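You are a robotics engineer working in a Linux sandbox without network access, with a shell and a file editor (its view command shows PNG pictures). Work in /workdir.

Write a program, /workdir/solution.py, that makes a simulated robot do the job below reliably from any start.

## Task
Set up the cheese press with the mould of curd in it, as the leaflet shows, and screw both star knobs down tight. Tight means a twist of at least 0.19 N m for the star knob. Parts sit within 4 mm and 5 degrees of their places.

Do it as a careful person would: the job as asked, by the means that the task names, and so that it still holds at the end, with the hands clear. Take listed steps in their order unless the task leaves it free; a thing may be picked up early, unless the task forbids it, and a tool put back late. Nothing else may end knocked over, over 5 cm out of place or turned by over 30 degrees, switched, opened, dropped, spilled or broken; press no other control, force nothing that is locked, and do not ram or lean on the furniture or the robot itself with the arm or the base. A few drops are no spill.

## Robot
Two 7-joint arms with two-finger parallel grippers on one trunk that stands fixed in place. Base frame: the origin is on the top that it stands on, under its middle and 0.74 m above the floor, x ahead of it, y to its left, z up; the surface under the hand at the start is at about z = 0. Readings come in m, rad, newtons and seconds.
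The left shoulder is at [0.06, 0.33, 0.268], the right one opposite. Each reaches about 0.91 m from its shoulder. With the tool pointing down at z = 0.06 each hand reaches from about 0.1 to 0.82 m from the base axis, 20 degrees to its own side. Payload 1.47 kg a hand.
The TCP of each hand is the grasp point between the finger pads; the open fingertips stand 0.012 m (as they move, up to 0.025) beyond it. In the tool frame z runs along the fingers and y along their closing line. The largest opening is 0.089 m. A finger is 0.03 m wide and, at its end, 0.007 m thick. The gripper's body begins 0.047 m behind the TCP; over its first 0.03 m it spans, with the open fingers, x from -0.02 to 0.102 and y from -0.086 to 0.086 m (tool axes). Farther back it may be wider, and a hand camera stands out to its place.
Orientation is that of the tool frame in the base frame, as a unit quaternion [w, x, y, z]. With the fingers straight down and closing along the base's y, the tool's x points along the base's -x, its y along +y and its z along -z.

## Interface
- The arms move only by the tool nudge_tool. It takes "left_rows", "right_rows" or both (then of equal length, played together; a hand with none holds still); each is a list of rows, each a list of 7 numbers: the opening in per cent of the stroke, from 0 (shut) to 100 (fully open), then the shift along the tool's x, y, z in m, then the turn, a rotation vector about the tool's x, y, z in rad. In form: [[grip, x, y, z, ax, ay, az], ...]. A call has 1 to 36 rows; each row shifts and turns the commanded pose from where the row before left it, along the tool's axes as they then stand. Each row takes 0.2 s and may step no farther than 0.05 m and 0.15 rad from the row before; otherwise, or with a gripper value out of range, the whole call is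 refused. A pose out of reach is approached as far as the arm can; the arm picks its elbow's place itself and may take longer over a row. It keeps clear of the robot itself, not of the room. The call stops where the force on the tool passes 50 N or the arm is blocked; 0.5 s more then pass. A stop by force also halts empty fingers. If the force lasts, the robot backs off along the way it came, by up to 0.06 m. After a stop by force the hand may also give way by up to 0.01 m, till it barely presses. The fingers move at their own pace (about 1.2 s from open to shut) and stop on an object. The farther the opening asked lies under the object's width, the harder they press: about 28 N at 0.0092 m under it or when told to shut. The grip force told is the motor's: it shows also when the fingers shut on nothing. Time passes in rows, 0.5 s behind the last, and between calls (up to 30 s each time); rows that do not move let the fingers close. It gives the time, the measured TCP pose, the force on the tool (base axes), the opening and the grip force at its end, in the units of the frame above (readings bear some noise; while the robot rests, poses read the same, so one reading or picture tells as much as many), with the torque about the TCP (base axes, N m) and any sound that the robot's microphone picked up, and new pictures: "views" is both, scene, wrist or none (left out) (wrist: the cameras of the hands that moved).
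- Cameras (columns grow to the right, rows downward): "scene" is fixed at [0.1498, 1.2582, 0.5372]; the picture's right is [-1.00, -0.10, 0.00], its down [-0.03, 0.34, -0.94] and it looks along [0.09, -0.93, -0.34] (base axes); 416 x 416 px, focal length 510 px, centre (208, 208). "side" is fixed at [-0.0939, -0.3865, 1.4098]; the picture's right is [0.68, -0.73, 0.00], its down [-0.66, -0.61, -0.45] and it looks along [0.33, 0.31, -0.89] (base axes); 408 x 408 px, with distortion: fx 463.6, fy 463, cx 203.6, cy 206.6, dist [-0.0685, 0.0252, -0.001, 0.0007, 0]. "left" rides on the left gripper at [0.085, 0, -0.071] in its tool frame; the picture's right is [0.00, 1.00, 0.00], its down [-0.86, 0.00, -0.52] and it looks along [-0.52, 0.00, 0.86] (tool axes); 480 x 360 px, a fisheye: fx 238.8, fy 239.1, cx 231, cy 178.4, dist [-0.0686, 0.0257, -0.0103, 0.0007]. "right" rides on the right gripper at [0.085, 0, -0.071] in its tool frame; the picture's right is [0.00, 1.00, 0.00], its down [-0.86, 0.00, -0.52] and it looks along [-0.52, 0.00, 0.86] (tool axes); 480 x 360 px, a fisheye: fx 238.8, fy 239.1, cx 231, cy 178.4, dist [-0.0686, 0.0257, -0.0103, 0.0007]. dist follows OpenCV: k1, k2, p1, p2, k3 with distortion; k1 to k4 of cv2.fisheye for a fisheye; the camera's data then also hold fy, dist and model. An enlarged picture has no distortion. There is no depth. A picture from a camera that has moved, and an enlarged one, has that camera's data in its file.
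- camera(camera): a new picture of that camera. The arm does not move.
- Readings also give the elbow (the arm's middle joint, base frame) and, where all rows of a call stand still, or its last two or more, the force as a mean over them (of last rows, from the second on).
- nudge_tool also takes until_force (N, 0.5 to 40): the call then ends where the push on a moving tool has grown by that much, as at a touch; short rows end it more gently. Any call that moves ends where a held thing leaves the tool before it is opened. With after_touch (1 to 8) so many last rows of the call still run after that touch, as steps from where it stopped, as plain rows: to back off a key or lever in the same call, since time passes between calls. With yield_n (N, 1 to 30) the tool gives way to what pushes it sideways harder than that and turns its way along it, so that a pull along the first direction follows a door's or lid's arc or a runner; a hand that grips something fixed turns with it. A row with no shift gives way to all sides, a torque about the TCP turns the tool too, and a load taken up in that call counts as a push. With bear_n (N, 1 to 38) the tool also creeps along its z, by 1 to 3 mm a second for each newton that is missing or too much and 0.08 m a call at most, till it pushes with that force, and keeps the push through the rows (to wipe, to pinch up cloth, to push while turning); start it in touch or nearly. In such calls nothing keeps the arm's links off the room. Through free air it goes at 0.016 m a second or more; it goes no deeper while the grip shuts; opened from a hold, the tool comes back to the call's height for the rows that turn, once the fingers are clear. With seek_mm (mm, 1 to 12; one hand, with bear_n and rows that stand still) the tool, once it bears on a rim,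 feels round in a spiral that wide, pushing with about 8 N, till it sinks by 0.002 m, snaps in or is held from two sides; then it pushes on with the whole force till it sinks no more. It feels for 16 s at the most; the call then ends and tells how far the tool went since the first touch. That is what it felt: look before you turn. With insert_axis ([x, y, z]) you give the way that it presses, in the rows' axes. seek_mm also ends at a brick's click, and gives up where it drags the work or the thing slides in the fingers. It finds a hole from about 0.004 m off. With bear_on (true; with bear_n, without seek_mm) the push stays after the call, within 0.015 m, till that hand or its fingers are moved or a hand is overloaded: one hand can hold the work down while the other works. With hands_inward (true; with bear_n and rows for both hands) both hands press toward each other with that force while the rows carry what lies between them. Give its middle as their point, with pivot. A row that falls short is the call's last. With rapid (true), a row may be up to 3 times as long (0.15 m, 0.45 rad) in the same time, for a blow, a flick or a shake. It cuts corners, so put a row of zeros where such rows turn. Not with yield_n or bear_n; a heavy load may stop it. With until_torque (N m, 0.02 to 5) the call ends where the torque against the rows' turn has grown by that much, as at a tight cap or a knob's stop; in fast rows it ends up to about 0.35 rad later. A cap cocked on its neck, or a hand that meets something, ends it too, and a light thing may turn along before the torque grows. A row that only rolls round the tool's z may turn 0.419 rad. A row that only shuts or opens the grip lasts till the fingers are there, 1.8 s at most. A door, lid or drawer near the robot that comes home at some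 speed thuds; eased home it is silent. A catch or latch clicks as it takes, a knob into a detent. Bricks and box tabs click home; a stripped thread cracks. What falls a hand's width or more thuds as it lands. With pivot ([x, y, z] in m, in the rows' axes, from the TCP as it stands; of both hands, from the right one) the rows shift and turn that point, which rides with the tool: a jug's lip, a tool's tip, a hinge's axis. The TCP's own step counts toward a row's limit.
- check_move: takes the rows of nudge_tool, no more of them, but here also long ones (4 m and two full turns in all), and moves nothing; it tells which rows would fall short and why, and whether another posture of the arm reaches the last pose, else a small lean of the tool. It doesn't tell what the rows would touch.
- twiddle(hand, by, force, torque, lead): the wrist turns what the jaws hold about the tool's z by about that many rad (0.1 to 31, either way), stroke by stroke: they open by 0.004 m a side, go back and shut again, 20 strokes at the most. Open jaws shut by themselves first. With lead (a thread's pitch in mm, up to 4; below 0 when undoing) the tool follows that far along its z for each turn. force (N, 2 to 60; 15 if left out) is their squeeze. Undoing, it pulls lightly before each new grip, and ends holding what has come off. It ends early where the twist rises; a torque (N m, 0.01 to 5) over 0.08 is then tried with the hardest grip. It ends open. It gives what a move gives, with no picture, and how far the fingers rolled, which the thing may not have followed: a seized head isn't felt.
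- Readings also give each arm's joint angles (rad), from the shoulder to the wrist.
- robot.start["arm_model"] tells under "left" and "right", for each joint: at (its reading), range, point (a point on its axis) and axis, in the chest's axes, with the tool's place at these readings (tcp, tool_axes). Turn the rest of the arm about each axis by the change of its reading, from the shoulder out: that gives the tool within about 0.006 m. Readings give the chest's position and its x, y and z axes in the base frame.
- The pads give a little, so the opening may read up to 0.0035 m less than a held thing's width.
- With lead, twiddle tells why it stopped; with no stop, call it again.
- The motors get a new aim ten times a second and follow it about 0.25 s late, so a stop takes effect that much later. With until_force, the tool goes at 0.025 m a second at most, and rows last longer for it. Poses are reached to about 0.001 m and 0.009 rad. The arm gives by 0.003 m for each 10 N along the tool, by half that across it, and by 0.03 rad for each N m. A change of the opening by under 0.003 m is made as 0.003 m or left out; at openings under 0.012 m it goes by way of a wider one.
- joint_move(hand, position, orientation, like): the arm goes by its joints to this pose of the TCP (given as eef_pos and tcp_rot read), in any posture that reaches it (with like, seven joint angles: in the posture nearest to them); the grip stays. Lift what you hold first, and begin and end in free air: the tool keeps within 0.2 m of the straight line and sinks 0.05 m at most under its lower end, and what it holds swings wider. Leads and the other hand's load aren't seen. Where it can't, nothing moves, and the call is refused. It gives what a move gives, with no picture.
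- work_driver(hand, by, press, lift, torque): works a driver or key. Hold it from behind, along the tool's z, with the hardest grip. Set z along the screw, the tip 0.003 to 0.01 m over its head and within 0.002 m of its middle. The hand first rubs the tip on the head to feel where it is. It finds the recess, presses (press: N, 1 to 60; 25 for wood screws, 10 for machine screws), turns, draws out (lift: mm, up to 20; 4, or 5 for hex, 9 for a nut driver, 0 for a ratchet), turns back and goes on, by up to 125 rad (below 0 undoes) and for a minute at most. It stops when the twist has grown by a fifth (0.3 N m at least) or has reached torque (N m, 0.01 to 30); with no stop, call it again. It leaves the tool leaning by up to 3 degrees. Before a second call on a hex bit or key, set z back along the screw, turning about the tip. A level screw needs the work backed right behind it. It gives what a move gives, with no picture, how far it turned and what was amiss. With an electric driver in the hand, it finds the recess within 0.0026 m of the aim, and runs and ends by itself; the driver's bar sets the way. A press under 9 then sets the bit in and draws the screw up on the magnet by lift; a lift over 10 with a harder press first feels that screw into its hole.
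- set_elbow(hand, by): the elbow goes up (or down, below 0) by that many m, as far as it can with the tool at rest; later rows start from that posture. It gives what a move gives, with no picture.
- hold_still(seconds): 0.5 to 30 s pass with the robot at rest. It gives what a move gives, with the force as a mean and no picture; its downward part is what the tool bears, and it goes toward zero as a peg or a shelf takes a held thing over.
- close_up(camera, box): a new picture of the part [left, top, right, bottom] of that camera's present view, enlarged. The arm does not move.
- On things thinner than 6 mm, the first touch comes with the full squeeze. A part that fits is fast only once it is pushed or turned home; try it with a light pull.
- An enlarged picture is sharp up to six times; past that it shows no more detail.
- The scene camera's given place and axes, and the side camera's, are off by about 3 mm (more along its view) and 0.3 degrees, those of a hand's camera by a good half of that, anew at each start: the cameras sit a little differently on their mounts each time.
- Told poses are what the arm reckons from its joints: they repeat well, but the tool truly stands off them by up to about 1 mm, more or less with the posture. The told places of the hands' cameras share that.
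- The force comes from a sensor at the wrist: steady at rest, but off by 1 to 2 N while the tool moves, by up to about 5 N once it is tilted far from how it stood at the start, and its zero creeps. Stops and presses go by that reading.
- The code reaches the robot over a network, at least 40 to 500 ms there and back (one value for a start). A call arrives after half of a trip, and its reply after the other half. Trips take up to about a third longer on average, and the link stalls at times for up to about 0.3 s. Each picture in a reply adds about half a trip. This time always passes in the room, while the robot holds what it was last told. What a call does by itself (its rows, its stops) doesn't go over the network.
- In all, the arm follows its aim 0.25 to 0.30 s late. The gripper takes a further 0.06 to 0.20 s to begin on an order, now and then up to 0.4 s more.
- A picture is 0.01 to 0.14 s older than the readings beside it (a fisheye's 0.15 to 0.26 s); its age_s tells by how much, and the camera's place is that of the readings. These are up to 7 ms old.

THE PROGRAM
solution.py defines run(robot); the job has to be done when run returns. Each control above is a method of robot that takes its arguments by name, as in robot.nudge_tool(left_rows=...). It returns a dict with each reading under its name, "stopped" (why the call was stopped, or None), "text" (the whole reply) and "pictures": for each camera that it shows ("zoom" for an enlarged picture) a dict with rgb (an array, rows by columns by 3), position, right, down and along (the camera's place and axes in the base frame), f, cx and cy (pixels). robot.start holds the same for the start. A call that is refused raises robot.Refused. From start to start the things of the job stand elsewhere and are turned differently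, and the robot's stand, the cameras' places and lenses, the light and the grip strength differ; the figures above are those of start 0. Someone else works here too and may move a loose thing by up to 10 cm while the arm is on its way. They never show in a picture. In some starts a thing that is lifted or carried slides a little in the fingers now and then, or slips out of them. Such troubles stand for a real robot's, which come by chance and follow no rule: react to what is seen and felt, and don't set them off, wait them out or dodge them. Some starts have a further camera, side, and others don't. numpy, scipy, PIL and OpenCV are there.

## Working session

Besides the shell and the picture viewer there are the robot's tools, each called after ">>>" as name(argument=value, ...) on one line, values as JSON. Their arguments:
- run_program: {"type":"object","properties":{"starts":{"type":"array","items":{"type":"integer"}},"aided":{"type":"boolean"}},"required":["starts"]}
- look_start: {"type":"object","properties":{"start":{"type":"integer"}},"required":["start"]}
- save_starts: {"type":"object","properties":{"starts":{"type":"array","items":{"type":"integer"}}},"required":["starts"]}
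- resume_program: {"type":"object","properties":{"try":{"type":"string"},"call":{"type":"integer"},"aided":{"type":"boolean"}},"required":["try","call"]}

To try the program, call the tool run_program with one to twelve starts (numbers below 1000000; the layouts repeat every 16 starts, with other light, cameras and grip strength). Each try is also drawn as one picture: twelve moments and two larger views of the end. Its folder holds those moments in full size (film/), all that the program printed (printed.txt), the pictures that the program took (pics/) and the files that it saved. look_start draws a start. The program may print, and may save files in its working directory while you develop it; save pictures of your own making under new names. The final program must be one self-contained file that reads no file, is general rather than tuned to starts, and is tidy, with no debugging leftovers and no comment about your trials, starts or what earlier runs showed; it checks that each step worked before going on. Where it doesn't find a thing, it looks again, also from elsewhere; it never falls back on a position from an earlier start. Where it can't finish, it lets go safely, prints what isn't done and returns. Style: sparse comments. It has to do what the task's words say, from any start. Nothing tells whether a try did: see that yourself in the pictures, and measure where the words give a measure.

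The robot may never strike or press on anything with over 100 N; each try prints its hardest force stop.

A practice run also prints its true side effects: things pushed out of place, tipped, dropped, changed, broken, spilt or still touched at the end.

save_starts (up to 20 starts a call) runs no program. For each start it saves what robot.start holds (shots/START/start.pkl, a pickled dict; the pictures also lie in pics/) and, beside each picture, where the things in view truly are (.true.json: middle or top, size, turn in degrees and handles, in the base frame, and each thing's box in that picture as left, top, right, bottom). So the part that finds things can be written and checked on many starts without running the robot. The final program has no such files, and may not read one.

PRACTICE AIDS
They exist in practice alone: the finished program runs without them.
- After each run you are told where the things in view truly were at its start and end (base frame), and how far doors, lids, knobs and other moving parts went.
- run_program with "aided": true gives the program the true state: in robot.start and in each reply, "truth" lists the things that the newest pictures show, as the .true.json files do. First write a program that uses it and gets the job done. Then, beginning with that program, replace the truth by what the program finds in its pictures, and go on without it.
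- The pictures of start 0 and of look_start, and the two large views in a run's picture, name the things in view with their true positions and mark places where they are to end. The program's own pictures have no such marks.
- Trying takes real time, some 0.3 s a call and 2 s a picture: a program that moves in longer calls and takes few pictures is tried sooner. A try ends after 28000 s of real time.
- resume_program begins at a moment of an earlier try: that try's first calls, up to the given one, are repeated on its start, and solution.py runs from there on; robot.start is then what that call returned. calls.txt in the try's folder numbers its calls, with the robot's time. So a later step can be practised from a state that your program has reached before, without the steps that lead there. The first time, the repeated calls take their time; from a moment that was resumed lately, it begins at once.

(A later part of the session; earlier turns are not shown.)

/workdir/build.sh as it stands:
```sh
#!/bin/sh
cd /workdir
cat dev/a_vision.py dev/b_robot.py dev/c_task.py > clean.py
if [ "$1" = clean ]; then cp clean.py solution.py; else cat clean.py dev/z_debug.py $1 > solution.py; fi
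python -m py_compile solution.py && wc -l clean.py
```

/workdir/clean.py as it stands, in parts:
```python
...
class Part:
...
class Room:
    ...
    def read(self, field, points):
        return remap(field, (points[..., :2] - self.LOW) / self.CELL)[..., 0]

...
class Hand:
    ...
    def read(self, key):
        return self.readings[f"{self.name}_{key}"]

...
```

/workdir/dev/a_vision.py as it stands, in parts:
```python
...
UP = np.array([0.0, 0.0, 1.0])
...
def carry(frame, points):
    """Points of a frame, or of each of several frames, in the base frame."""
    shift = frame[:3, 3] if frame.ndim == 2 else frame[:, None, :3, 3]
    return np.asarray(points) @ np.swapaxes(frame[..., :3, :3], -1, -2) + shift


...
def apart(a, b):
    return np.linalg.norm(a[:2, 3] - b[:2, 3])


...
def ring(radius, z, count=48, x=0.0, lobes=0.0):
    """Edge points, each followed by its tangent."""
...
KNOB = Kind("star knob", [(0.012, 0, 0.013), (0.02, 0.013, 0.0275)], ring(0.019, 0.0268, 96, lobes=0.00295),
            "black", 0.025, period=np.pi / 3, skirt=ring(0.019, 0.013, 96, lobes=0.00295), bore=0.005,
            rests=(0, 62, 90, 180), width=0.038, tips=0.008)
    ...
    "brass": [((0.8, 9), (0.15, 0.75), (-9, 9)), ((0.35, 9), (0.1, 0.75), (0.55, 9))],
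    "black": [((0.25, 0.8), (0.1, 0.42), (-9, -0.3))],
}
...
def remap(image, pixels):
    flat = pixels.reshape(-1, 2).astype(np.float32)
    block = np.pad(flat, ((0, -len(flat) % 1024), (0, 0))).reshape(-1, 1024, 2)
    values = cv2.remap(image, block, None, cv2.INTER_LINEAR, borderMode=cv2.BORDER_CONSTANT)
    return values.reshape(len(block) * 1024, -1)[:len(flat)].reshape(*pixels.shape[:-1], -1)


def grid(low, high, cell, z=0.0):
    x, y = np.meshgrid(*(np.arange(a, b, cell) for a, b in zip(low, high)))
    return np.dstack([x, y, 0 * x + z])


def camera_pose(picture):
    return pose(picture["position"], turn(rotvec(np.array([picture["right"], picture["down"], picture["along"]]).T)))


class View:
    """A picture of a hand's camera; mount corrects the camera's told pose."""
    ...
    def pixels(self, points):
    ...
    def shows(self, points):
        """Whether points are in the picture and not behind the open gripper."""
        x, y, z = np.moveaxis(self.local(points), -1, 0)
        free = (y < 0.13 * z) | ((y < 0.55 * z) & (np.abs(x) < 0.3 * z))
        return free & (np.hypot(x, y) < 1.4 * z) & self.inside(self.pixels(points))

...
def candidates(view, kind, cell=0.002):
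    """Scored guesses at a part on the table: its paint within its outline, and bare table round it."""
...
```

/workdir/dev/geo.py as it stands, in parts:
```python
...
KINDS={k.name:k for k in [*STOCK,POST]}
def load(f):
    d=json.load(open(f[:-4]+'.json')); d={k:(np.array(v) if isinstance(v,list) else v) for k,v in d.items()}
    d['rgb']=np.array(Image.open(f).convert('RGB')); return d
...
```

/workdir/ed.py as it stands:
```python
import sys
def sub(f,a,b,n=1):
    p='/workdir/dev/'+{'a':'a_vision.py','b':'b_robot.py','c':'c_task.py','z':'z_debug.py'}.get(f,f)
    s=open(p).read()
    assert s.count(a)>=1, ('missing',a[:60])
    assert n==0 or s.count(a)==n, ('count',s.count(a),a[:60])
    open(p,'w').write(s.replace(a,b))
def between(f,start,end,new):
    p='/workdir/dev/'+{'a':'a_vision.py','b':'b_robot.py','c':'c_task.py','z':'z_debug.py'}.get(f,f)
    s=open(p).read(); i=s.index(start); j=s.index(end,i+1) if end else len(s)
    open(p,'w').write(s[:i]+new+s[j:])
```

View /tmp/m.png

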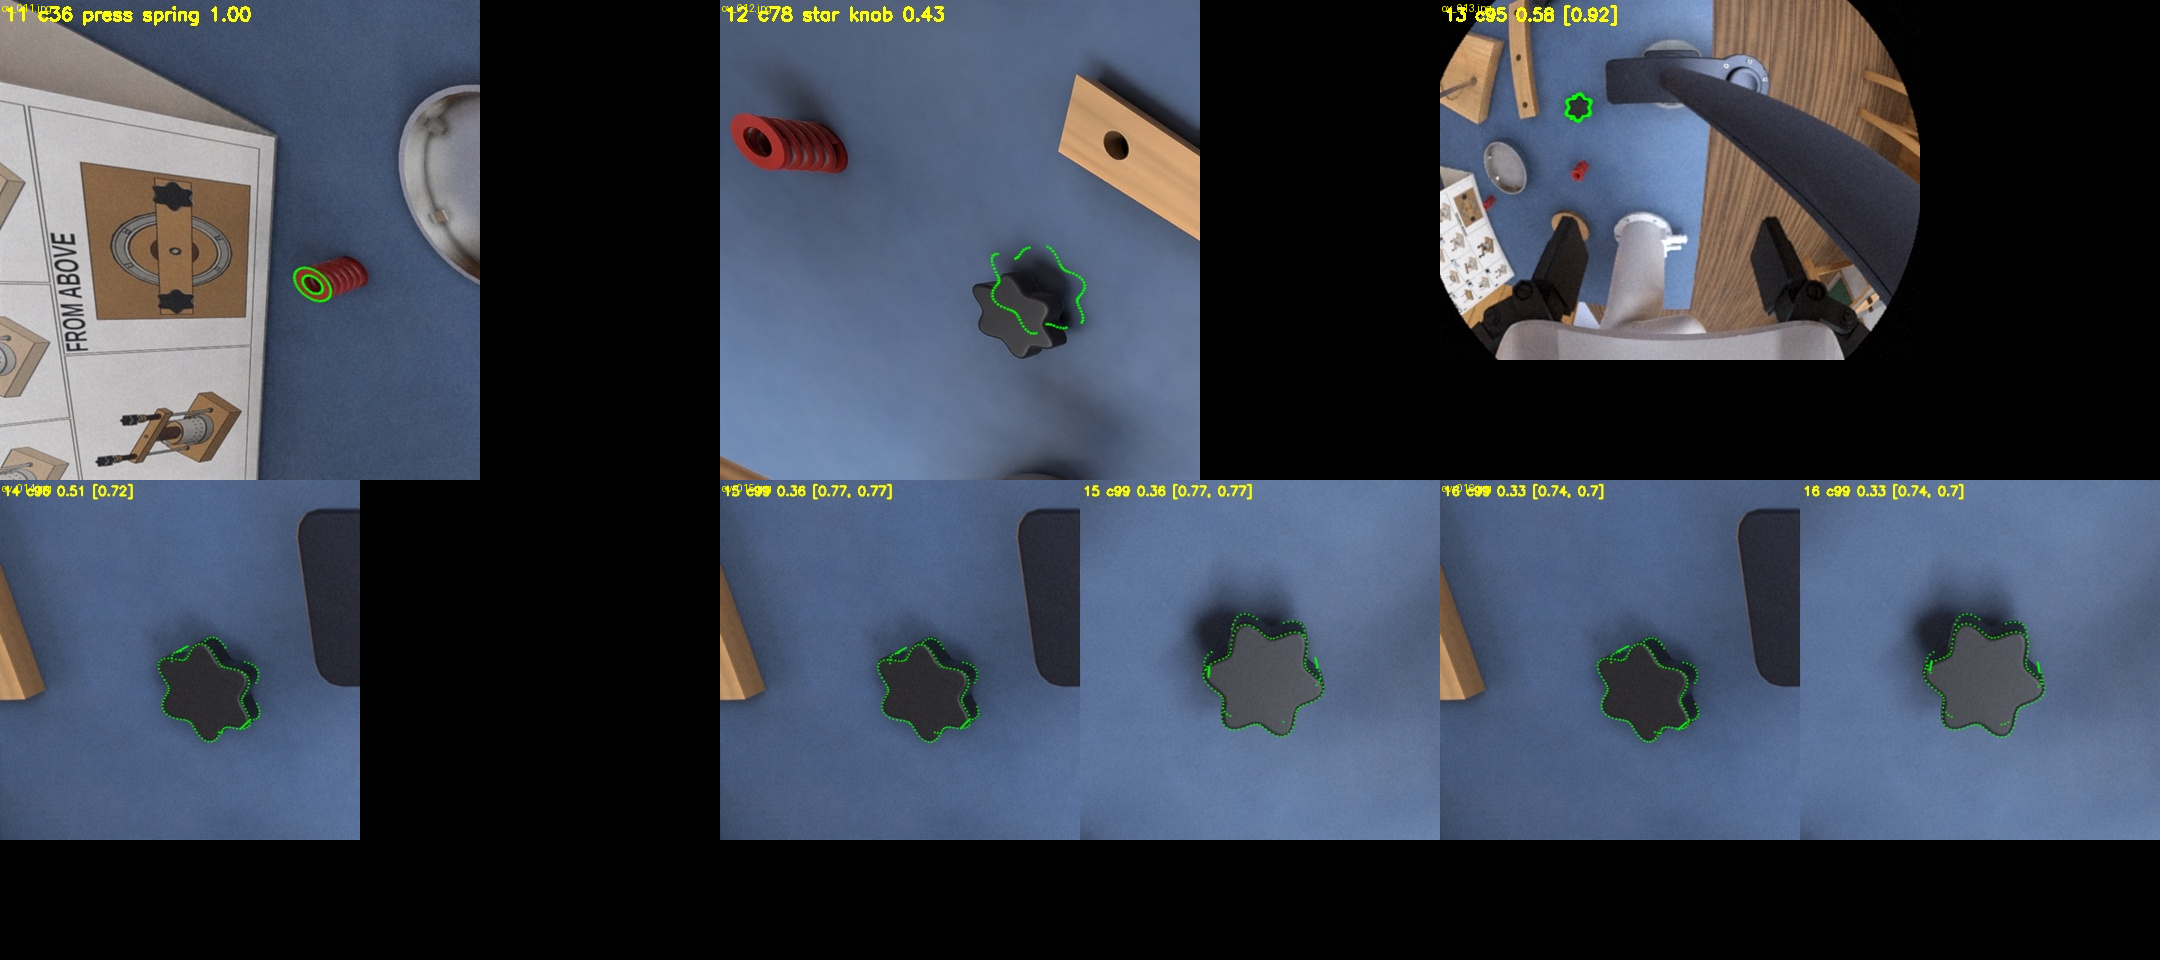

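```bash
cd /workdir && cat > /tmp/k.py <<'E'
exec(open('/workdir/dev/geo.py').read())
rows=[];tab=[]
for r in sorted(glob.glob('/workdir/runs/0[34]*_start1??')):
    if int(r.split('/')[-1][:3]) in (39,41,42): continue
    S=sorted(glob.glob(r+'/state_*.pkl'),key=lambda f:int(re.findall(r'state_(\d+)',f)[0]))
    if not S: continue
    st=pickle.load(open(S[0],'rb'))
    parts=[Part(KINDS[n],p) for n,p,_ in st['parts']]
    n=sum(1 for l in open(r+'/calls.txt') if int(l.split()[0])<=st['call'] and l.split()[-1]=='camera')
    F=sorted([f for f in glob.glob(r+'/pics/*.png') if f.endswith(('left.png','right.png'))],key=lambda f:int(f.split('/')[-1].split('_')[0]))[:n+2]
    for f in F:
        p=load(f); v=View(p,camera_pose(p),np.eye(4))
        C=None
        for k in parts:
            if k.kind is KNOB:
                top=carry(k.pose,UP*0.026)
                if v.shows(top) and np.linalg.norm((top-v.eye)[:2])<0.3:
                    pts=top+grid((-.008,-.008),(.009,.009),.004).reshape(-1,3)
                    c=np.median(remap(v.colours,v.pixels(pts))-v.table_colour,0)
                    ringp=carry(k.pose,ring(0.045,0,24)[:,:3]); t=np.median(remap(v.colours,v.pixels(ringp))-v.table_colour,0)
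                    C=C or candidates(v,KNOB)
                    s=max([sc for sc,_,g in C if apart(g,k.pose)<0.015],default=0)
                    rows.append((int(r[-3:]),*c,*t,s,*v.table_colour,int(f.split('/')[-1].split('_')[0])))
rows=np.array(rows); np.save('/tmp/kn.npy',rows)
print(len(rows)); print(np.percentile(rows[:,1:8],[1,5,25,50,75,95,99],axis=0))
print(rows[rows[:,7]<0.5].round(2))
E
python /tmp/k.py
```

```text
249
[[ 0.332  0.142 -0.908 -0.041 -0.022 -0.243  0.   ]
 [ 0.34   0.149 -0.831 -0.033 -0.018 -0.139  0.48 ]
 [ 0.366  0.163 -0.704 -0.02  -0.01  -0.044  0.551]
 [ 0.394  0.184 -0.484  0.001 -0.     0.017  0.886]
 [ 0.424  0.217 -0.161  0.025  0.011  0.111  0.928]
 [ 0.481  0.253  0.039  0.051  0.026  0.243  0.958]
 [ 0.564  0.292  0.091  0.061  0.033  0.294  0.978]]
[[104.     0.37   0.17  -0.06   0.47   0.23   0.12   0.    -0.53  -0.25   4.56   0.  ]
 [104.     0.34   0.15  -0.06   0.02   0.01   0.15   0.48  -0.5   -0.23   4.71   6.  ]
 [104.     0.34   0.15  -0.07   0.02  -0.     0.26   0.48  -0.51  -0.24   4.59   9.  ]
 [104.     0.34   0.15  -0.     0.06   0.02   0.2    0.48  -0.51  -0.24   4.59   9.  ]
 [104.     0.37   0.17  -0.24   0.02   0.01   0.24   0.46  -0.51  -0.24   4.54  17.  ]
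 [110.     0.35   0.15   0.08   0.03   0.01   0.27   0.46  -0.42  -0.19   4.56   9.  ]
 [111.     0.34   0.15  -0.18   0.04   0.02  -0.06   0.    -0.39  -0.16   4.56  10.  ]
 [113.     0.36   0.15   0.04   0.04   0.     0.2    0.48  -0.42  -0.19   4.63  10.  ]
 [113.     0.38   0.17  -0.16   0.02  -0.     0.21   0.49  -0.43  -0.19   4.6   18.  ]
 [114.     0.35   0.23   0.09  -0.     0.04  -0.31   0.    -0.44  -0.19   4.5   51.  ]
 [118.     0.37   0.16  -0.06   0.03   0.     0.26   0.48  -0.36  -0.15   4.58  13.  ]
 [130.     0.38   0.16   0.02   0.04   0.01   0.28   0.48  -0.5   -0.21   4.65  14.  ]
 [130.     0.4    0.2    0.14  -0.01  -0.    -0.1    0.    -0.38  -0.15   4.66  49.  ]
 [120.     0.35   0.16   0.06   0.04   0.01   0.23   0.46  -0.46  -0.19   4.73   5.  ]
 [120.     0.34   0.15  -0.01   0.01  -0.01   0.3    0.5   -0.39  -0.16   4.67   7.  ]
 [120.     0.36   0.16  -0.08   0.02   0.01   0.33   0.41  -0.4   -0.16   4.57  13.  ]
 [120.     0.34   0.15  -0.09   0.03   0.01   0.12   0.49  -0.45  -0.19   4.8   60.  ]
 [121.     0.34   0.15  -0.11   0.01  -0.01   0.24   0.47  -0.42  -0.18   4.7    7.  ]
 [122.     0.36   0.16  -0.22  -0.01  -0.01   0.26   0.5   -0.34  -0.14   4.63  14.  ]
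 [126.     0.37   0.16   0.1    0.03   0.01   0.3    0.48  -0.38  -0.16   4.52   7.  ]
 [129.     0.37   0.15   0.02   0.03   0.     0.22   0.5   -0.39  -0.18   4.53   7.  ]
 [129.     0.4    0.17  -0.17   0.02   0.     0.23   0.49  -0.4   -0.19   4.48  14.  ]
 [143.     0.35   0.15  -0.05   0.05   0.02   0.08   0.    -0.36  -0.15   4.46   7.  ]
 [146.     0.45   0.22   0.03  -0.03  -0.01  -0.04   0.    -0.37  -0.18   4.75  45.  ]]
```

```bash
cd /workdir && python - <<'E'
from ed import *
sub('a','"black": [((0.25, 0.8), (0.1, 0.42), (-9, -0.3))]','"black": [((0.25, 0.8), (0.1, 0.42), (-9, 0.15))]')
E
./build.sh; python /tmp/k.py; cat dev/t_det2.py | head -30
```

```text
1650 clean.py
249
[[ 0.332  0.142 -0.908 -0.041 -0.022 -0.243  0.   ]
 [ 0.34   0.149 -0.831 -0.033 -0.018 -0.139  0.698]
 [ 0.366  0.163 -0.704 -0.02  -0.01  -0.044  0.89 ]
 [ 0.394  0.184 -0.484  0.001 -0.     0.017  0.913]
 [ 0.424  0.217 -0.161  0.025  0.011  0.111  0.935]
 [ 0.481  0.253  0.039  0.051  0.026  0.243  0.96 ]
 [ 0.564  0.292  0.091  0.061  0.033  0.294  0.978]]
[[104.     0.37   0.17  -0.06   0.47   0.23   0.12   0.    -0.53  -0.25   4.56   0.  ]
 [114.     0.35   0.23   0.09  -0.     0.04  -0.31   0.    -0.44  -0.19   4.5   51.  ]
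 [130.     0.4    0.2    0.14  -0.01  -0.    -0.1    0.    -0.38  -0.15   4.66  49.  ]
 [146.     0.45   0.22   0.03  -0.03  -0.01  -0.04   0.    -0.37  -0.18   4.75  45.  ]]
exec(open('dev/t_det.py').read().split("if __name__")[0])
for s in (2,6,12):
  for f in sorted(glob.glob(f'runs/007_start{s}/pics/*t.png')):
    v=View(load(f),np.eye(4)); t0=time.time()
    C=sorted([c for k in STOCK for c in candidates(v,k)],key=lambda c:-c[0]); out=[]; done=[]
    for sc,k,p in C:
        if np.linalg.norm(p[:2,3]-v.eye[:2])>0.33: continue
        if any(kk.distance(pp,p[:,3])<0.01 for kk,pp in done): continue
        d=min(np.linalg.norm(p[:2,3]-t['centre'][:2]) for t in truth(s) if t['name']==k.name)
        if d<0.02: done.append((k,p)); out.append(f"{k.name.split()[-1]}:{sc:.2f}/{int(d*1000)}")
        else: out.append(f"[{k.name.split()[-1]}:{sc:.2f}]")
    print(s,f[-14:],round(time.time()-t0,1),' '.join(out))
```

>>> run_program(starts=[132,133,134,135,136,137,138,139,140,141,142,159])

```text
start 132: the program ran to its end; ended at 968 s after 493 calls; force stops 0; side effects: none; picture: runs/043_start132/film.png
truly, at the start (base frame, m): press base middle [0.368, -0.1, 0.111], turned -90.0 degrees; whey dish middle [0.419, 0.187, 0.012], turned -109.0 degrees; curd mould middle [0.399, -0.529, 0.037], turned 42.0 degrees; follower disc middle [0.151, 0.038, 0.019], turned 37.0 degrees; pusher block middle [0.26, -0.483, 0.032], turned -5.0 degrees; press bar middle [0.158, -0.141, 0.009], turned 39.0 degrees; press spring middle [0.344, 0.324, 0.018], turned -1.0 degrees; thrust washer middle [0.201, -0.35, 0.005], turned 135.0 degrees; press spring middle [0.187, 0.174, 0.018], turned 72.0 degrees; thrust washer middle [0.538, -0.275, 0.005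], turned 88.0 degrees; star knob middle [0.312, -0.348, 0.014], turned -80.0 degrees; star knob middle [0.379, -0.338, 0.014], turned -144.0 degrees; leaflet middle [0.628, 0.222, 0.133], turned -85.0 degrees
truly, at the end (base frame, m): press base middle [0.368, -0.1, 0.111], turned -90.0 degrees; whey dish middle [0.368, -0.101, 0.042], turned -152.0 degrees; curd mould middle [0.369, -0.1, 0.071], turned 160.0 degrees; follower disc middle [0.369, -0.1, 0.103], turned -9.0 degrees; pusher block middle [0.369, -0.1, 0.129], turned 54.0 degrees; press bar middle [0.368, -0.101, 0.159], turned 90.0 degrees; press spring middle [0.368, -0.188, 0.186], turned -53.0 degrees; thrust washer middle [0.368, -0.013, 0.208], turned 88.0 degrees; press spring middle [0.369, -0.012, 0.186], turned 52.0 degrees; thrust washer middle [0.368, -0.188, 0.208], turned 147.0 degrees; star knob middle [0.368, -0.188, 0.228], turned 42.0 degrees; star knob middle [0.369, -0.012, 0.228], turned 44.0 degrees
The press is set up and both knobs are tight.

start 133: the program ran to its end; ended at 1207 s after 607 calls; force stops 0; side effects: none; picture: runs/043_start133/film.png
truly, at the start (base frame, m): press base middle [0.357, 0.042, 0.111], turned -84.0 degrees; whey dish middle [0.379, 0.269, 0.012], turned -105.0 degrees; curd mould middle [0.459, -0.242, 0.037], turned -113.0 degrees; follower disc middle [0.292, 0.44, 0.019], turned 164.0 degrees; pusher block middle [0.261, -0.367, 0.032], turned 51.0 degrees; press bar middle [0.207, 0.04, 0.009], turned -91.0 degrees; press spring middle [0.167, 0.19, 0.018], turned 93.0 degrees; thrust washer middle [0.142, -0.054, 0.005], turned -11.0 degrees; press spring middle [0.083, 0.178, 0.018], turned -125.0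 degrees; thrust washer middle [0.342, -0.147, 0.005], turned 31.0 degrees; star knob middle [0.351, -0.366, 0.014], turned -48.0 degrees; star knob middle [0.524, -0.015, 0.014], turned 75.0 degrees; leaflet middle [0.635, 0.302, 0.133], turned -88.0 degrees
truly, at the end (base frame, m): press base middle [0.357, 0.042, 0.111], turned -84.0 degrees; whey dish middle [0.357, 0.042, 0.042], turned 158.0 degrees; curd mould middle [0.357, 0.042, 0.071], turned -32.0 degrees; follower disc middle [0.357, 0.041, 0.103], turned 96.0 degrees; pusher block middle [0.357, 0.042, 0.129], turned 117.0 degrees; press bar middle [0.357, 0.043, 0.159], turned 97.0 degrees; press spring middle [0.348, 0.13, 0.186], turned 104.0 degrees; thrust washer middle [0.366, -0.045, 0.208], turned -20.0 degrees; press spring middle [0.366, -0.045, 0.186], turned 15.0 degrees; thrust washer middle [0.348, 0.13, 0.208], turned -143.0 degrees; star knob middle [0.366, -0.045, 0.228], turned 109.0 degrees; star knob middle [0.347, 0.13, 0.228], turned 45.0 degrees
Mishap: the press bar does not go into its place
Mishap: the star knob is not properly in the fingers
[469 887s] HUNTED star knob [ 428.08 -356.5     0.   -167.81    0.  ] axis [0. 0. 1.] seated False
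The press is set up and both knobs are tight.

start 134: the program ran to its end; ended at 1091 s after 626 calls; force stops 0; side effects: none; picture: runs/043_start134/film.png
truly, at the start (base frame, m): press base middle [0.38, -0.142, 0.111], turned -166.0 degrees; whey dish middle [0.338, 0.123, 0.012], turned -19.0 degrees; curd mould middle [0.343, -0.448, 0.037], turned -143.0 degrees; follower disc middle [0.118, 0.202, 0.019], turned 56.0 degrees; pusher block middle [0.217, -0.457, 0.032], turned -138.0 degrees; press bar middle [0.176, -0.115, 0.009], turned -95.0 degrees; press spring middle [0.22, 0.324, 0.018], turned 14.0 degrees; thrust washer middle [-0.011, -0.256, 0.005], turned -108.0 degrees; press spring middle [0.189, 0.078, 0.018], turned 5.0 degrees; thrust washer middle [0.244, -0.316, 0.005], turned 90.0 degrees; star knob middle [0.097, -0.209, 0.014], turned -115.0 degrees; star knob middle [0.102, -0.134, 0.014], turned -148.0 degrees; leaflet middle [0.551, 0.206, 0.133], turned -91.0 degrees
truly, at the end (base frame, m): press base middle [0.38, -0.142, 0.111], turned -166.0 degrees; whey dish middle [0.381, -0.142, 0.042], turned -49.0 degrees; curd mould middle [0.381, -0.142, 0.071], turned -129.0 degrees; follower disc middle [0.381, -0.142, 0.103], turned 65.0 degrees; pusher block middle [0.38, -0.142, 0.129], turned -38.0 degrees; press bar middle [0.381, -0.142, 0.159], turned -166.0 degrees; press spring middle [0.465, -0.12, 0.186], turned 64.0 degrees; thrust washer middle [0.465, -0.121, 0.208], turned -81.0 degrees; press spring middle [0.295, -0.164, 0.186], turned -39.0 degrees; thrust washer middle [0.296, -0.163, 0.208], turned 124.0 degrees; star knob middle [0.466, -0.121, 0.228], turned -32.0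 degrees; star knob middle [0.295, -0.163, 0.228], turned 147.0 degrees
Mishap: the curd mould has moved
[104 139s] HUNTED curd mould [ 422.15 -411.14    0.    -44.94    0.  ] axis [0. 0. 1.] seated False
Mishap: the left hand stopped: stopped in row 9 (left hand): the held thing left the tool; the commanded pose is now the measured 
[189 276s] HUNTED follower disc [316.81  74.21   0.    64.33   0.  ] axis [0. 0. 1.] seated False
The press is set up and both knobs are tight.

start 135: the program ran to its end; ended at 900 s after 490 calls; force stops 0; side effects: none; picture: runs/043_start135/film.png
truly, at the start (base frame, m): press base middle [0.361, -0.065, 0.111], turned -101.0 degrees; whey dish middle [0.406, 0.284, 0.012], turned -156.0 degrees; curd mould middle [0.585, -0.28, 0.037], turned 56.0 degrees; follower disc middle [0.254, 0.16, 0.019], turned -84.0 degrees; pusher block middle [0.374, -0.398, 0.032], turned -74.0 degrees; press bar middle [0.136, -0.024, 0.009], turned -80.0 degrees; press spring middle [0.451, 0.131, 0.018], turned -24.0 degrees; thrust washer middle [0.286, -0.251, 0.005], turned -27.0 degrees; press spring middle [0.235, 0.301, 0.018], turned 24.0 degrees; thrust washer middle [0.445, -0.328, 0.005], turned 21.0 degrees; star knob middle [0.517, -0.16, 0.014], turned 24.0 degrees; star knob middle [0.105, -0.191, 0.014], turned 125.0 degrees; leaflet middle [0.622, 0.217, 0.133], turned -90.0 degrees
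truly, at the end (base frame, m): press base middle [0.361, -0.065, 0.111], turned -101.0 degrees; whey dish middle [0.362, -0.065, 0.042], turned 141.0 degrees; curd mould middle [0.361, -0.065, 0.071], turned 136.0 degrees; follower disc middle [0.361, -0.065, 0.103], turned -94.0 degrees; pusher block middle [0.361, -0.064, 0.129], turned -24.0 degrees; press bar middle [0.361, -0.065, 0.159], turned -101.0 degrees; press spring middle [0.345, -0.151, 0.186], turned -95.0 degrees; thrust washer middle [0.377, 0.021, 0.208], turned -112.0 degrees; press spring middle [0.377, 0.021, 0.186], turned -32.0 degrees; thrust washer middle [0.345, -0.151, 0.208], turned 70.0 degrees; star knob middle [0.345, -0.151, 0.228], turned 92.0 degrees; star knob middle [0.378, 0.021, 0.228], turned -132.0 degrees
The press is set up and both knobs are tight.

start 136: the program ran to its end; ended at 1066 s after 601 calls; force stops 0; side effects: none; picture: runs/043_start136/film.png
truly, at the start (base frame, m): press base middle [0.444, -0.085, 0.111], turned -28.0 degrees; whey dish middle [0.347, 0.154, 0.012], turned -87.0 degrees; curd mould middle [0.468, -0.334, 0.037], turned -22.0 degrees; follower disc middle [0.226, 0.314, 0.019], turned 144.0 degrees; pusher block middle [0.311, -0.275, 0.032], turned -119.0 degrees; press bar middle [0.257, -0.058, 0.009], turned -88.0 degrees; press spring middle [0.455, 0.25, 0.018], turned 105.0 degrees; thrust washer middle [0.336, -0.454, 0.005], turned 165.0 degrees; press spring middle [0.163, 0.163, 0.018], turned -46.0 degrees; thrust washer middle [0.094, -0.189, 0.005], turned -68.0 degrees; star knob middle [0.147, 0.048, 0.014], turned -159.0 degrees; star knob middle [0.2, -0.159, 0.014], turned -88.0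 degrees; leaflet middle [0.62, 0.367, 0.133], turned -99.0 degrees
truly, at the end (base frame, m): press base middle [0.444, -0.086, 0.111], turned -29.0 degrees; whey dish middle [0.444, -0.086, 0.042], turned -91.0 degrees; curd mould middle [0.445, -0.086, 0.071], turned -51.0 degrees; follower disc middle [0.444, -0.086, 0.103], turned 70.0 degrees; pusher block middle [0.444, -0.086, 0.129], turned -103.0 degrees; press bar middle [0.445, -0.087, 0.159], turned -29.0 degrees; press spring middle [0.521, -0.129, 0.186], turned 144.0 degrees; thrust washer middle [0.521, -0.128, 0.208], turned -43.0 degrees; press spring middle [0.368, -0.043, 0.186], turned -73.0 degrees; thrust washer middle [0.368, -0.043, 0.208], turned -157.0 degrees; star knob middle [0.521, -0.128, 0.228], turned -89.0 degrees; star knob middle [0.367, -0.043, 0.228], turned 47.0 degrees
The press is set up and both knobs are tight.

start 137: the program ran to its end; ended at 889 s after 487 calls; force stops 0; side effects: none; picture: runs/043_start137/film.png
truly, at the start (base frame, m): press base middle [0.4, -0.028, 0.111], turned 108.0 degrees; whey dish middle [0.453, 0.26, 0.012], turned -8.0 degrees; curd mould middle [0.387, -0.465, 0.037], turned 73.0 degrees; follower disc middle [0.3, 0.192, 0.019], turned 65.0 degrees; pusher block middle [0.344, -0.338, 0.032], turned 69.0 degrees; press bar middle [0.134, 0.15, 0.009], turned -115.0 degrees; press spring middle [0.206, 0.345, 0.018], turned 106.0 degrees; thrust washer middle [0.222, -0.076, 0.005], turned 152.0 degrees; press spring middle [0.276, 0.346, 0.018], turned 87.0 degrees; thrust washer middle [0.199, -0.259, 0.005], turned -133.0 degrees; star knob middle [0.567, -0.256, 0.014], turned -167.0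 degrees; star knob middle [0.196, -0.012, 0.014], turned 72.0 degrees; leaflet middle [0.669, 0.314, 0.133], turned -92.0 degrees
truly, at the end (base frame, m): press base middle [0.4, -0.028, 0.111], turned 108.0 degrees; whey dish middle [0.401, -0.029, 0.042], turned -71.0 degrees; curd mould middle [0.4, -0.027, 0.071], turned -149.0 degrees; follower disc middle [0.4, -0.028, 0.103], turned 68.0 degrees; pusher block middle [0.4, -0.028, 0.129], turned 117.0 degrees; press bar middle [0.399, -0.028, 0.159], turned -72.0 degrees; press spring middle [0.373, 0.055, 0.186], turned 70.0 degrees; thrust washer middle [0.428, -0.111, 0.208], turned 141.0 degrees; press spring middle [0.427, -0.111, 0.186], turned 74.0 degrees; thrust washer middle [0.372, 0.055, 0.208], turned 154.0 degrees; star knob middle [0.373, 0.056, 0.228], turned 1.0 degrees; star knob middle [0.427, -0.112, 0.228], turned 121.0 degrees
The press is set up and both knobs are tight.

start 138: the program ran to its end; ended at 846 s after 491 calls; force stops 0; side effects: none; picture: runs/043_start138/film.png
truly, at the start (base frame, m): press base middle [0.36, -0.087, 0.111], turned -89.0 degrees; whey dish middle [0.415, 0.242, 0.012], turned -110.0 degrees; curd mould middle [0.376, -0.297, 0.037], turned -79.0 degrees; follower disc middle [0.183, 0.188, 0.019], turned -90.0 degrees; pusher block middle [0.333, -0.442, 0.032], turned -83.0 degrees; press bar middle [0.225, -0.101, 0.009], turned 91.0 degrees; press spring middle [0.33, 0.083, 0.018], turned 8.0 degrees; thrust washer middle [0.182, -0.412, 0.005], turned -56.0 degrees; press spring middle [0.501, -0.182, 0.018], turned 58.0 degrees; thrust washer middle [0.159, -0.121, 0.005], turned 97.0 degrees; star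 knob middle [0.531, -0.403, 0.014], turned 177.0 degrees; star knob middle [0.075, -0.209, 0.014], turned 113.0 degrees; leaflet middle [0.654, 0.182, 0.133], turned -91.0 degrees
truly, at the end (base frame, m): press base middle [0.36, -0.087, 0.111], turned -89.0 degrees; whey dish middle [0.36, -0.088, 0.042], turned 150.0 degrees; curd mould middle [0.36, -0.086, 0.071], turned 12.0 degrees; follower disc middle [0.361, -0.086, 0.103], turned -89.0 degrees; pusher block middle [0.36, -0.086, 0.129], turned -23.0 degrees; press bar middle [0.359, -0.086, 0.159], turned 91.0 degrees; press spring middle [0.359, 0.002, 0.186], turned 91.0 degrees; thrust washer middle [0.359, 0.002, 0.208], turned -87.0 degrees; press spring middle [0.36, -0.174, 0.186], turned 99.0 degrees; thrust washer middle [0.361, -0.175, 0.208], turned 96.0 degrees; star knob middle [0.361, -0.175, 0.228], turned -76.0 degrees; star knob middle [0.359, 0.001, 0.228], turned 177.0 degrees
The press is set up and both knobs are tight.

start 139: the program ran to its end; ended at 1044 s after 511 calls; force stops 0; side effects: none; picture: runs/043_start139/film.png
truly, at the start (base frame, m): press base middle [0.359, 0.06, 0.111], turned -87.0 degrees; whey dish middle [0.317, 0.288, 0.012], turned -22.0 degrees; curd mould middle [0.363, -0.192, 0.037], turned 178.0 degrees; follower disc middle [0.32, 0.443, 0.019], turned -106.0 degrees; pusher block middle [0.157, -0.184, 0.032], turned -34.0 degrees; press bar middle [0.131, 0.071, 0.009], turned -83.0 degrees; press spring middle [0.224, 0.161, 0.018], turned 123.0 degrees; thrust washer middle [0.234, 0.03, 0.005], turned 116.0 degrees; press spring middle [0.159, 0.286, 0.018], turned -13.0 degrees; thrust washer middle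 [0.227, -0.105, 0.005], turned -137.0 degrees; star knob middle [0.496, -0.088, 0.014], turned -157.0 degrees; star knob middle [0.371, -0.391, 0.014], turned 46.0 degrees; leaflet middle [0.6, 0.337, 0.133], turned -97.0 degrees
truly, at the end (base frame, m): press base middle [0.359, 0.06, 0.111], turned -87.0 degrees; whey dish middle [0.36, 0.059, 0.042], turned -89.0 degrees; curd mould middle [0.359, 0.06, 0.071], turned -106.0 degrees; follower disc middle [0.359, 0.06, 0.103], turned -178.0 degrees; pusher block middle [0.358, 0.06, 0.129], turned -47.0 degrees; press bar middle [0.359, 0.059, 0.159], turned 93.0 degrees; press spring middle [0.363, -0.028, 0.186], turned -4.0 degrees; thrust washer middle [0.354, 0.147, 0.208], turned -121.0 degrees; press spring middle [0.355, 0.147, 0.186], turned -55.0 degrees; thrust washer middle [0.363, -0.027, 0.208], turned -133.0 degrees; star knob middle [0.355, 0.148, 0.228], turned 168.0 degrees; star knob middle [0.363, -0.028, 0.228], turned 165.0 degrees
Mishap: the curd mould is not properly in the fingers
[134 210s] HUNTED curd mould [ 271.36 -222.7     0.    -59.76    0.  ] axis [0. 0. 1.] seated False
The press is set up and both knobs are tight.

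start 140: the program ran to its end; ended at 920 s after 476 calls; force stops 0; side effects: none; picture: runs/043_start140/film.png
truly, at the start (base frame, m): press base middle [0.352, 0.155, 0.111], turned 5.0 degrees; whey dish middle [0.439, 0.479, 0.012], turned 149.0 degrees; curd mould middle [0.567, -0.041, 0.037], turned 103.0 degrees; follower disc middle [0.201, 0.506, 0.019], turned -87.0 degrees; pusher block middle [0.417, -0.057, 0.032], turned 3.0 degrees; press bar middle [0.13, 0.021, 0.009], turned 103.0 degrees; press spring middle [0.298, 0.439, 0.018], turned -176.0 degrees; thrust washer middle [0.109, 0.204, 0.005], turned 50.0 degrees; press spring middle [0.211, 0.331, 0.018], turned -86.0 degrees; thrust washer middle [0.351, -0.089, 0.005], turned -177.0 degrees; star knob middle [0.268, 0.368, 0.014], turned -172.0 degrees; star knob middle [0.529, 0.142, 0.014], turned 156.0 degrees; leaflet middle [0.656, 0.455, 0.133], turned -87.0 degrees
truly, at the end (base frame, m): press base middle [0.351, 0.155, 0.111], turned 5.0 degrees; whey dish middle [0.352, 0.154, 0.042], turned 124.0 degrees; curd mould middle [0.352, 0.155, 0.071], turned 79.0 degrees; follower disc middle [0.353, 0.154, 0.103], turned -174.0 degrees; pusher block middle [0.352, 0.154, 0.129], turned -22.0 degrees; press bar middle [0.352, 0.154, 0.159], turned -175.0 degrees; press spring middle [0.264, 0.147, 0.186], turned 147.0 degrees; thrust washer middle [0.439, 0.163, 0.208], turned -20.0 degrees; press spring middle [0.439, 0.163, 0.186], turned 131.0 degrees; thrust washer middle [0.264, 0.146, 0.208], turned -126.0 degrees; star knob middle [0.264, 0.146, 0.228], turned -163.0 degrees; star knob middle [0.439, 0.163, 0.228], turned 34.0 degrees
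The press is set up and both knobs are tight.

start 141: the program ran to its end; ended at 970 s after 532 calls; force stops 0; side effects: none; picture: runs/043_start141/film.png
truly, at the start (base frame, m): press base middle [0.374, -0.059, 0.111], turned -94.0 degrees; whey dish middle [0.418, 0.174, 0.012], turned 93.0 degrees; curd mould middle [0.554, -0.359, 0.037], turned 150.0 degrees; follower disc middle [0.124, -0.027, 0.019], turned -106.0 degrees; pusher block middle [0.351, -0.361, 0.032], turned 112.0 degrees; press bar middle [0.246, -0.105, 0.009], turned -89.0 degrees; press spring middle [0.06, 0.135, 0.018], turned 167.0 degrees; thrust washer middle [0.232, -0.29, 0.005], turned -95.0 degrees; press spring middle [0.29, 0.19, 0.018], turned -126.0 degrees; thrust washer middle [0.223, -0.398, 0.005], turned -140.0 degrees; star knob middle [0.153, -0.183, 0.014], turned 167.0 degrees; star knob middle [0.408, -0.438, 0.014], turned -40.0 degrees; leaflet middle [0.624, 0.25, 0.133], turned -89.0 degrees
truly, at the end (base frame, m): press base middle [0.374, -0.059, 0.111], turned -94.0 degrees; whey dish middle [0.375, -0.059, 0.042], turned 24.0 degrees; curd mould middle [0.375, -0.058, 0.071], turned -124.0 degrees; follower disc middle [0.375, -0.058, 0.103], turned -143.0 degrees; pusher block middle [0.375, -0.058, 0.129], turned 153.0 degrees; press bar middle [0.375, -0.058, 0.159], turned -94.0 degrees; press spring middle [0.381, 0.03, 0.186], turned -177.0 degrees; thrust washer middle [0.368, -0.147, 0.208], turned -54.0 degrees; press spring middle [0.367, -0.146, 0.186], turned -55.0 degrees; thrust washer middle [0.38, 0.029, 0.208], turned -172.0 degrees; star knob middle [0.381, 0.029, 0.228], turned -65.0 degrees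; star knob middle [0.367, -0.146, 0.228], turned 100.0 degrees
Mishap: the right hand stopped: stopped in row 6 (right hand): the held thing left the tool; the commanded pose is now the measure
[341 584s] HUNTED thrust washer [ 248.02 -396.66    0.     65.24    0.  ] axis [0. 0. 1.] seated False
The press is set up and both knobs are tight.

start 142: the program ran to its end; ended at 916 s after 482 calls; force stops 0; side effects: none; picture: runs/043_start142/film.png
truly, at the start (base frame, m): press base middle [0.352, 0.097, 0.111], turned -93.0 degrees; whey dish middle [0.419, 0.306, 0.012], turned -95.0 degrees; curd mould middle [0.42, -0.101, 0.037], turned -100.0 degrees; follower disc middle [0.196, 0.318, 0.019], turned -81.0 degrees; pusher block middle [0.393, -0.297, 0.032], turned 163.0 degrees; press bar middle [0.178, 0.083, 0.009], turned -94.0 degrees; press spring middle [0.293, 0.374, 0.018], turned 116.0 degrees; thrust washer middle [0.317, -0.167, 0.005], turned 155.0 degrees; press spring middle [0.438, 0.43, 0.018], turned -154.0 degrees; thrust washer middle [0.284, -0.257, 0.005], turned 125.0 degrees; star knob middle [0.497, 0.017, 0.014], turned -124.0 degrees; star knob middle [0.151, -0.145, 0.014], turned -169.0 degrees; leaflet middle [0.634, 0.36, 0.133], turned -95.0 degrees
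truly, at the end (base frame, m): press base middle [0.352, 0.097, 0.111], turned -93.0 degrees; whey dish middle [0.352, 0.095, 0.042], turned 148.0 degrees; curd mould middle [0.352, 0.096, 0.071], turned -148.0 degrees; follower disc middle [0.352, 0.097, 0.103], turned -114.0 degrees; pusher block middle [0.352, 0.097, 0.129], turned -155.0 degrees; press bar middle [0.352, 0.096, 0.159], turned 87.0 degrees; press spring middle [0.356, 0.185, 0.186], turned 39.0 degrees; thrust washer middle [0.347, 0.009, 0.208], turned -177.0 degrees; press spring middle [0.347, 0.009, 0.186], turned -146.0 degrees; thrust washer middle [0.357, 0.184, 0.208], turned 135.0 degrees; star knob middle [0.347, 0.009, 0.228], turned -55.0 degrees; star knob middle [0.357, 0.184, 0.228], turned -109.0 degrees
The press is set up and both knobs are tight.

start 159: the program ran to its end; ended at 975 s after 444 calls; force stops 0; side effects: none; picture: runs/043_start159/film.png
truly, at the start (base frame, m): press base middle [0.419, 0.149, 0.111], turned 132.0 degrees; whey dish middle [0.606, 0.282, 0.012], turned -163.0 degrees; curd mould middle [0.307, -0.037, 0.037], turned -163.0 degrees; follower disc middle [0.278, 0.429, 0.019], turned -177.0 degrees; pusher block middle [0.097, 0.204, 0.032], turned -170.0 degrees; press bar middle [0.298, 0.268, 0.009], turned -136.0 degrees; press spring middle [0.496, 0.52, 0.018], turned 126.0 degrees; thrust washer middle [0.104, -0.05, 0.005], turned -20.0 degrees; press spring middle [0.412, 0.391, 0.018], turned -159.0 degrees; thrust washer middle [0.281, -0.194, 0.005], turned -8.0 degrees; star knob middle [0.194, 0.089, 0.014], turned -178.0 degrees; star knob middle [0.151, -0.108, 0.014], turned 140.0 degrees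; leaflet middle [0.795, 0.166, 0.133], turned -133.0 degrees
truly, at the end (base frame, m): press base middle [0.419, 0.149, 0.111], turned 132.0 degrees; whey dish middle [0.418, 0.148, 0.042], turned 130.0 degrees; curd mould middle [0.418, 0.149, 0.071], turned -152.0 degrees; follower disc middle [0.418, 0.149, 0.103], turned 149.0 degrees; pusher block middle [0.418, 0.149, 0.129], turned -99.0 degrees; press bar middle [0.419, 0.15, 0.159], turned 132.0 degrees; press spring middle [0.359, 0.215, 0.186], turned 64.0 degrees; thrust washer middle [0.359, 0.214, 0.208], turned 40.0 degrees; press spring middle [0.478, 0.085, 0.186], turned -71.0 degrees; thrust washer middle [0.478, 0.085, 0.208], turned 64.0 degrees; star knob middle [0.477, 0.084, 0.228], turned -21.0 degrees; star knob middle [0.36, 0.215, 0.228], turned -155.0 degrees
The press is set up and both knobs are tight.
```

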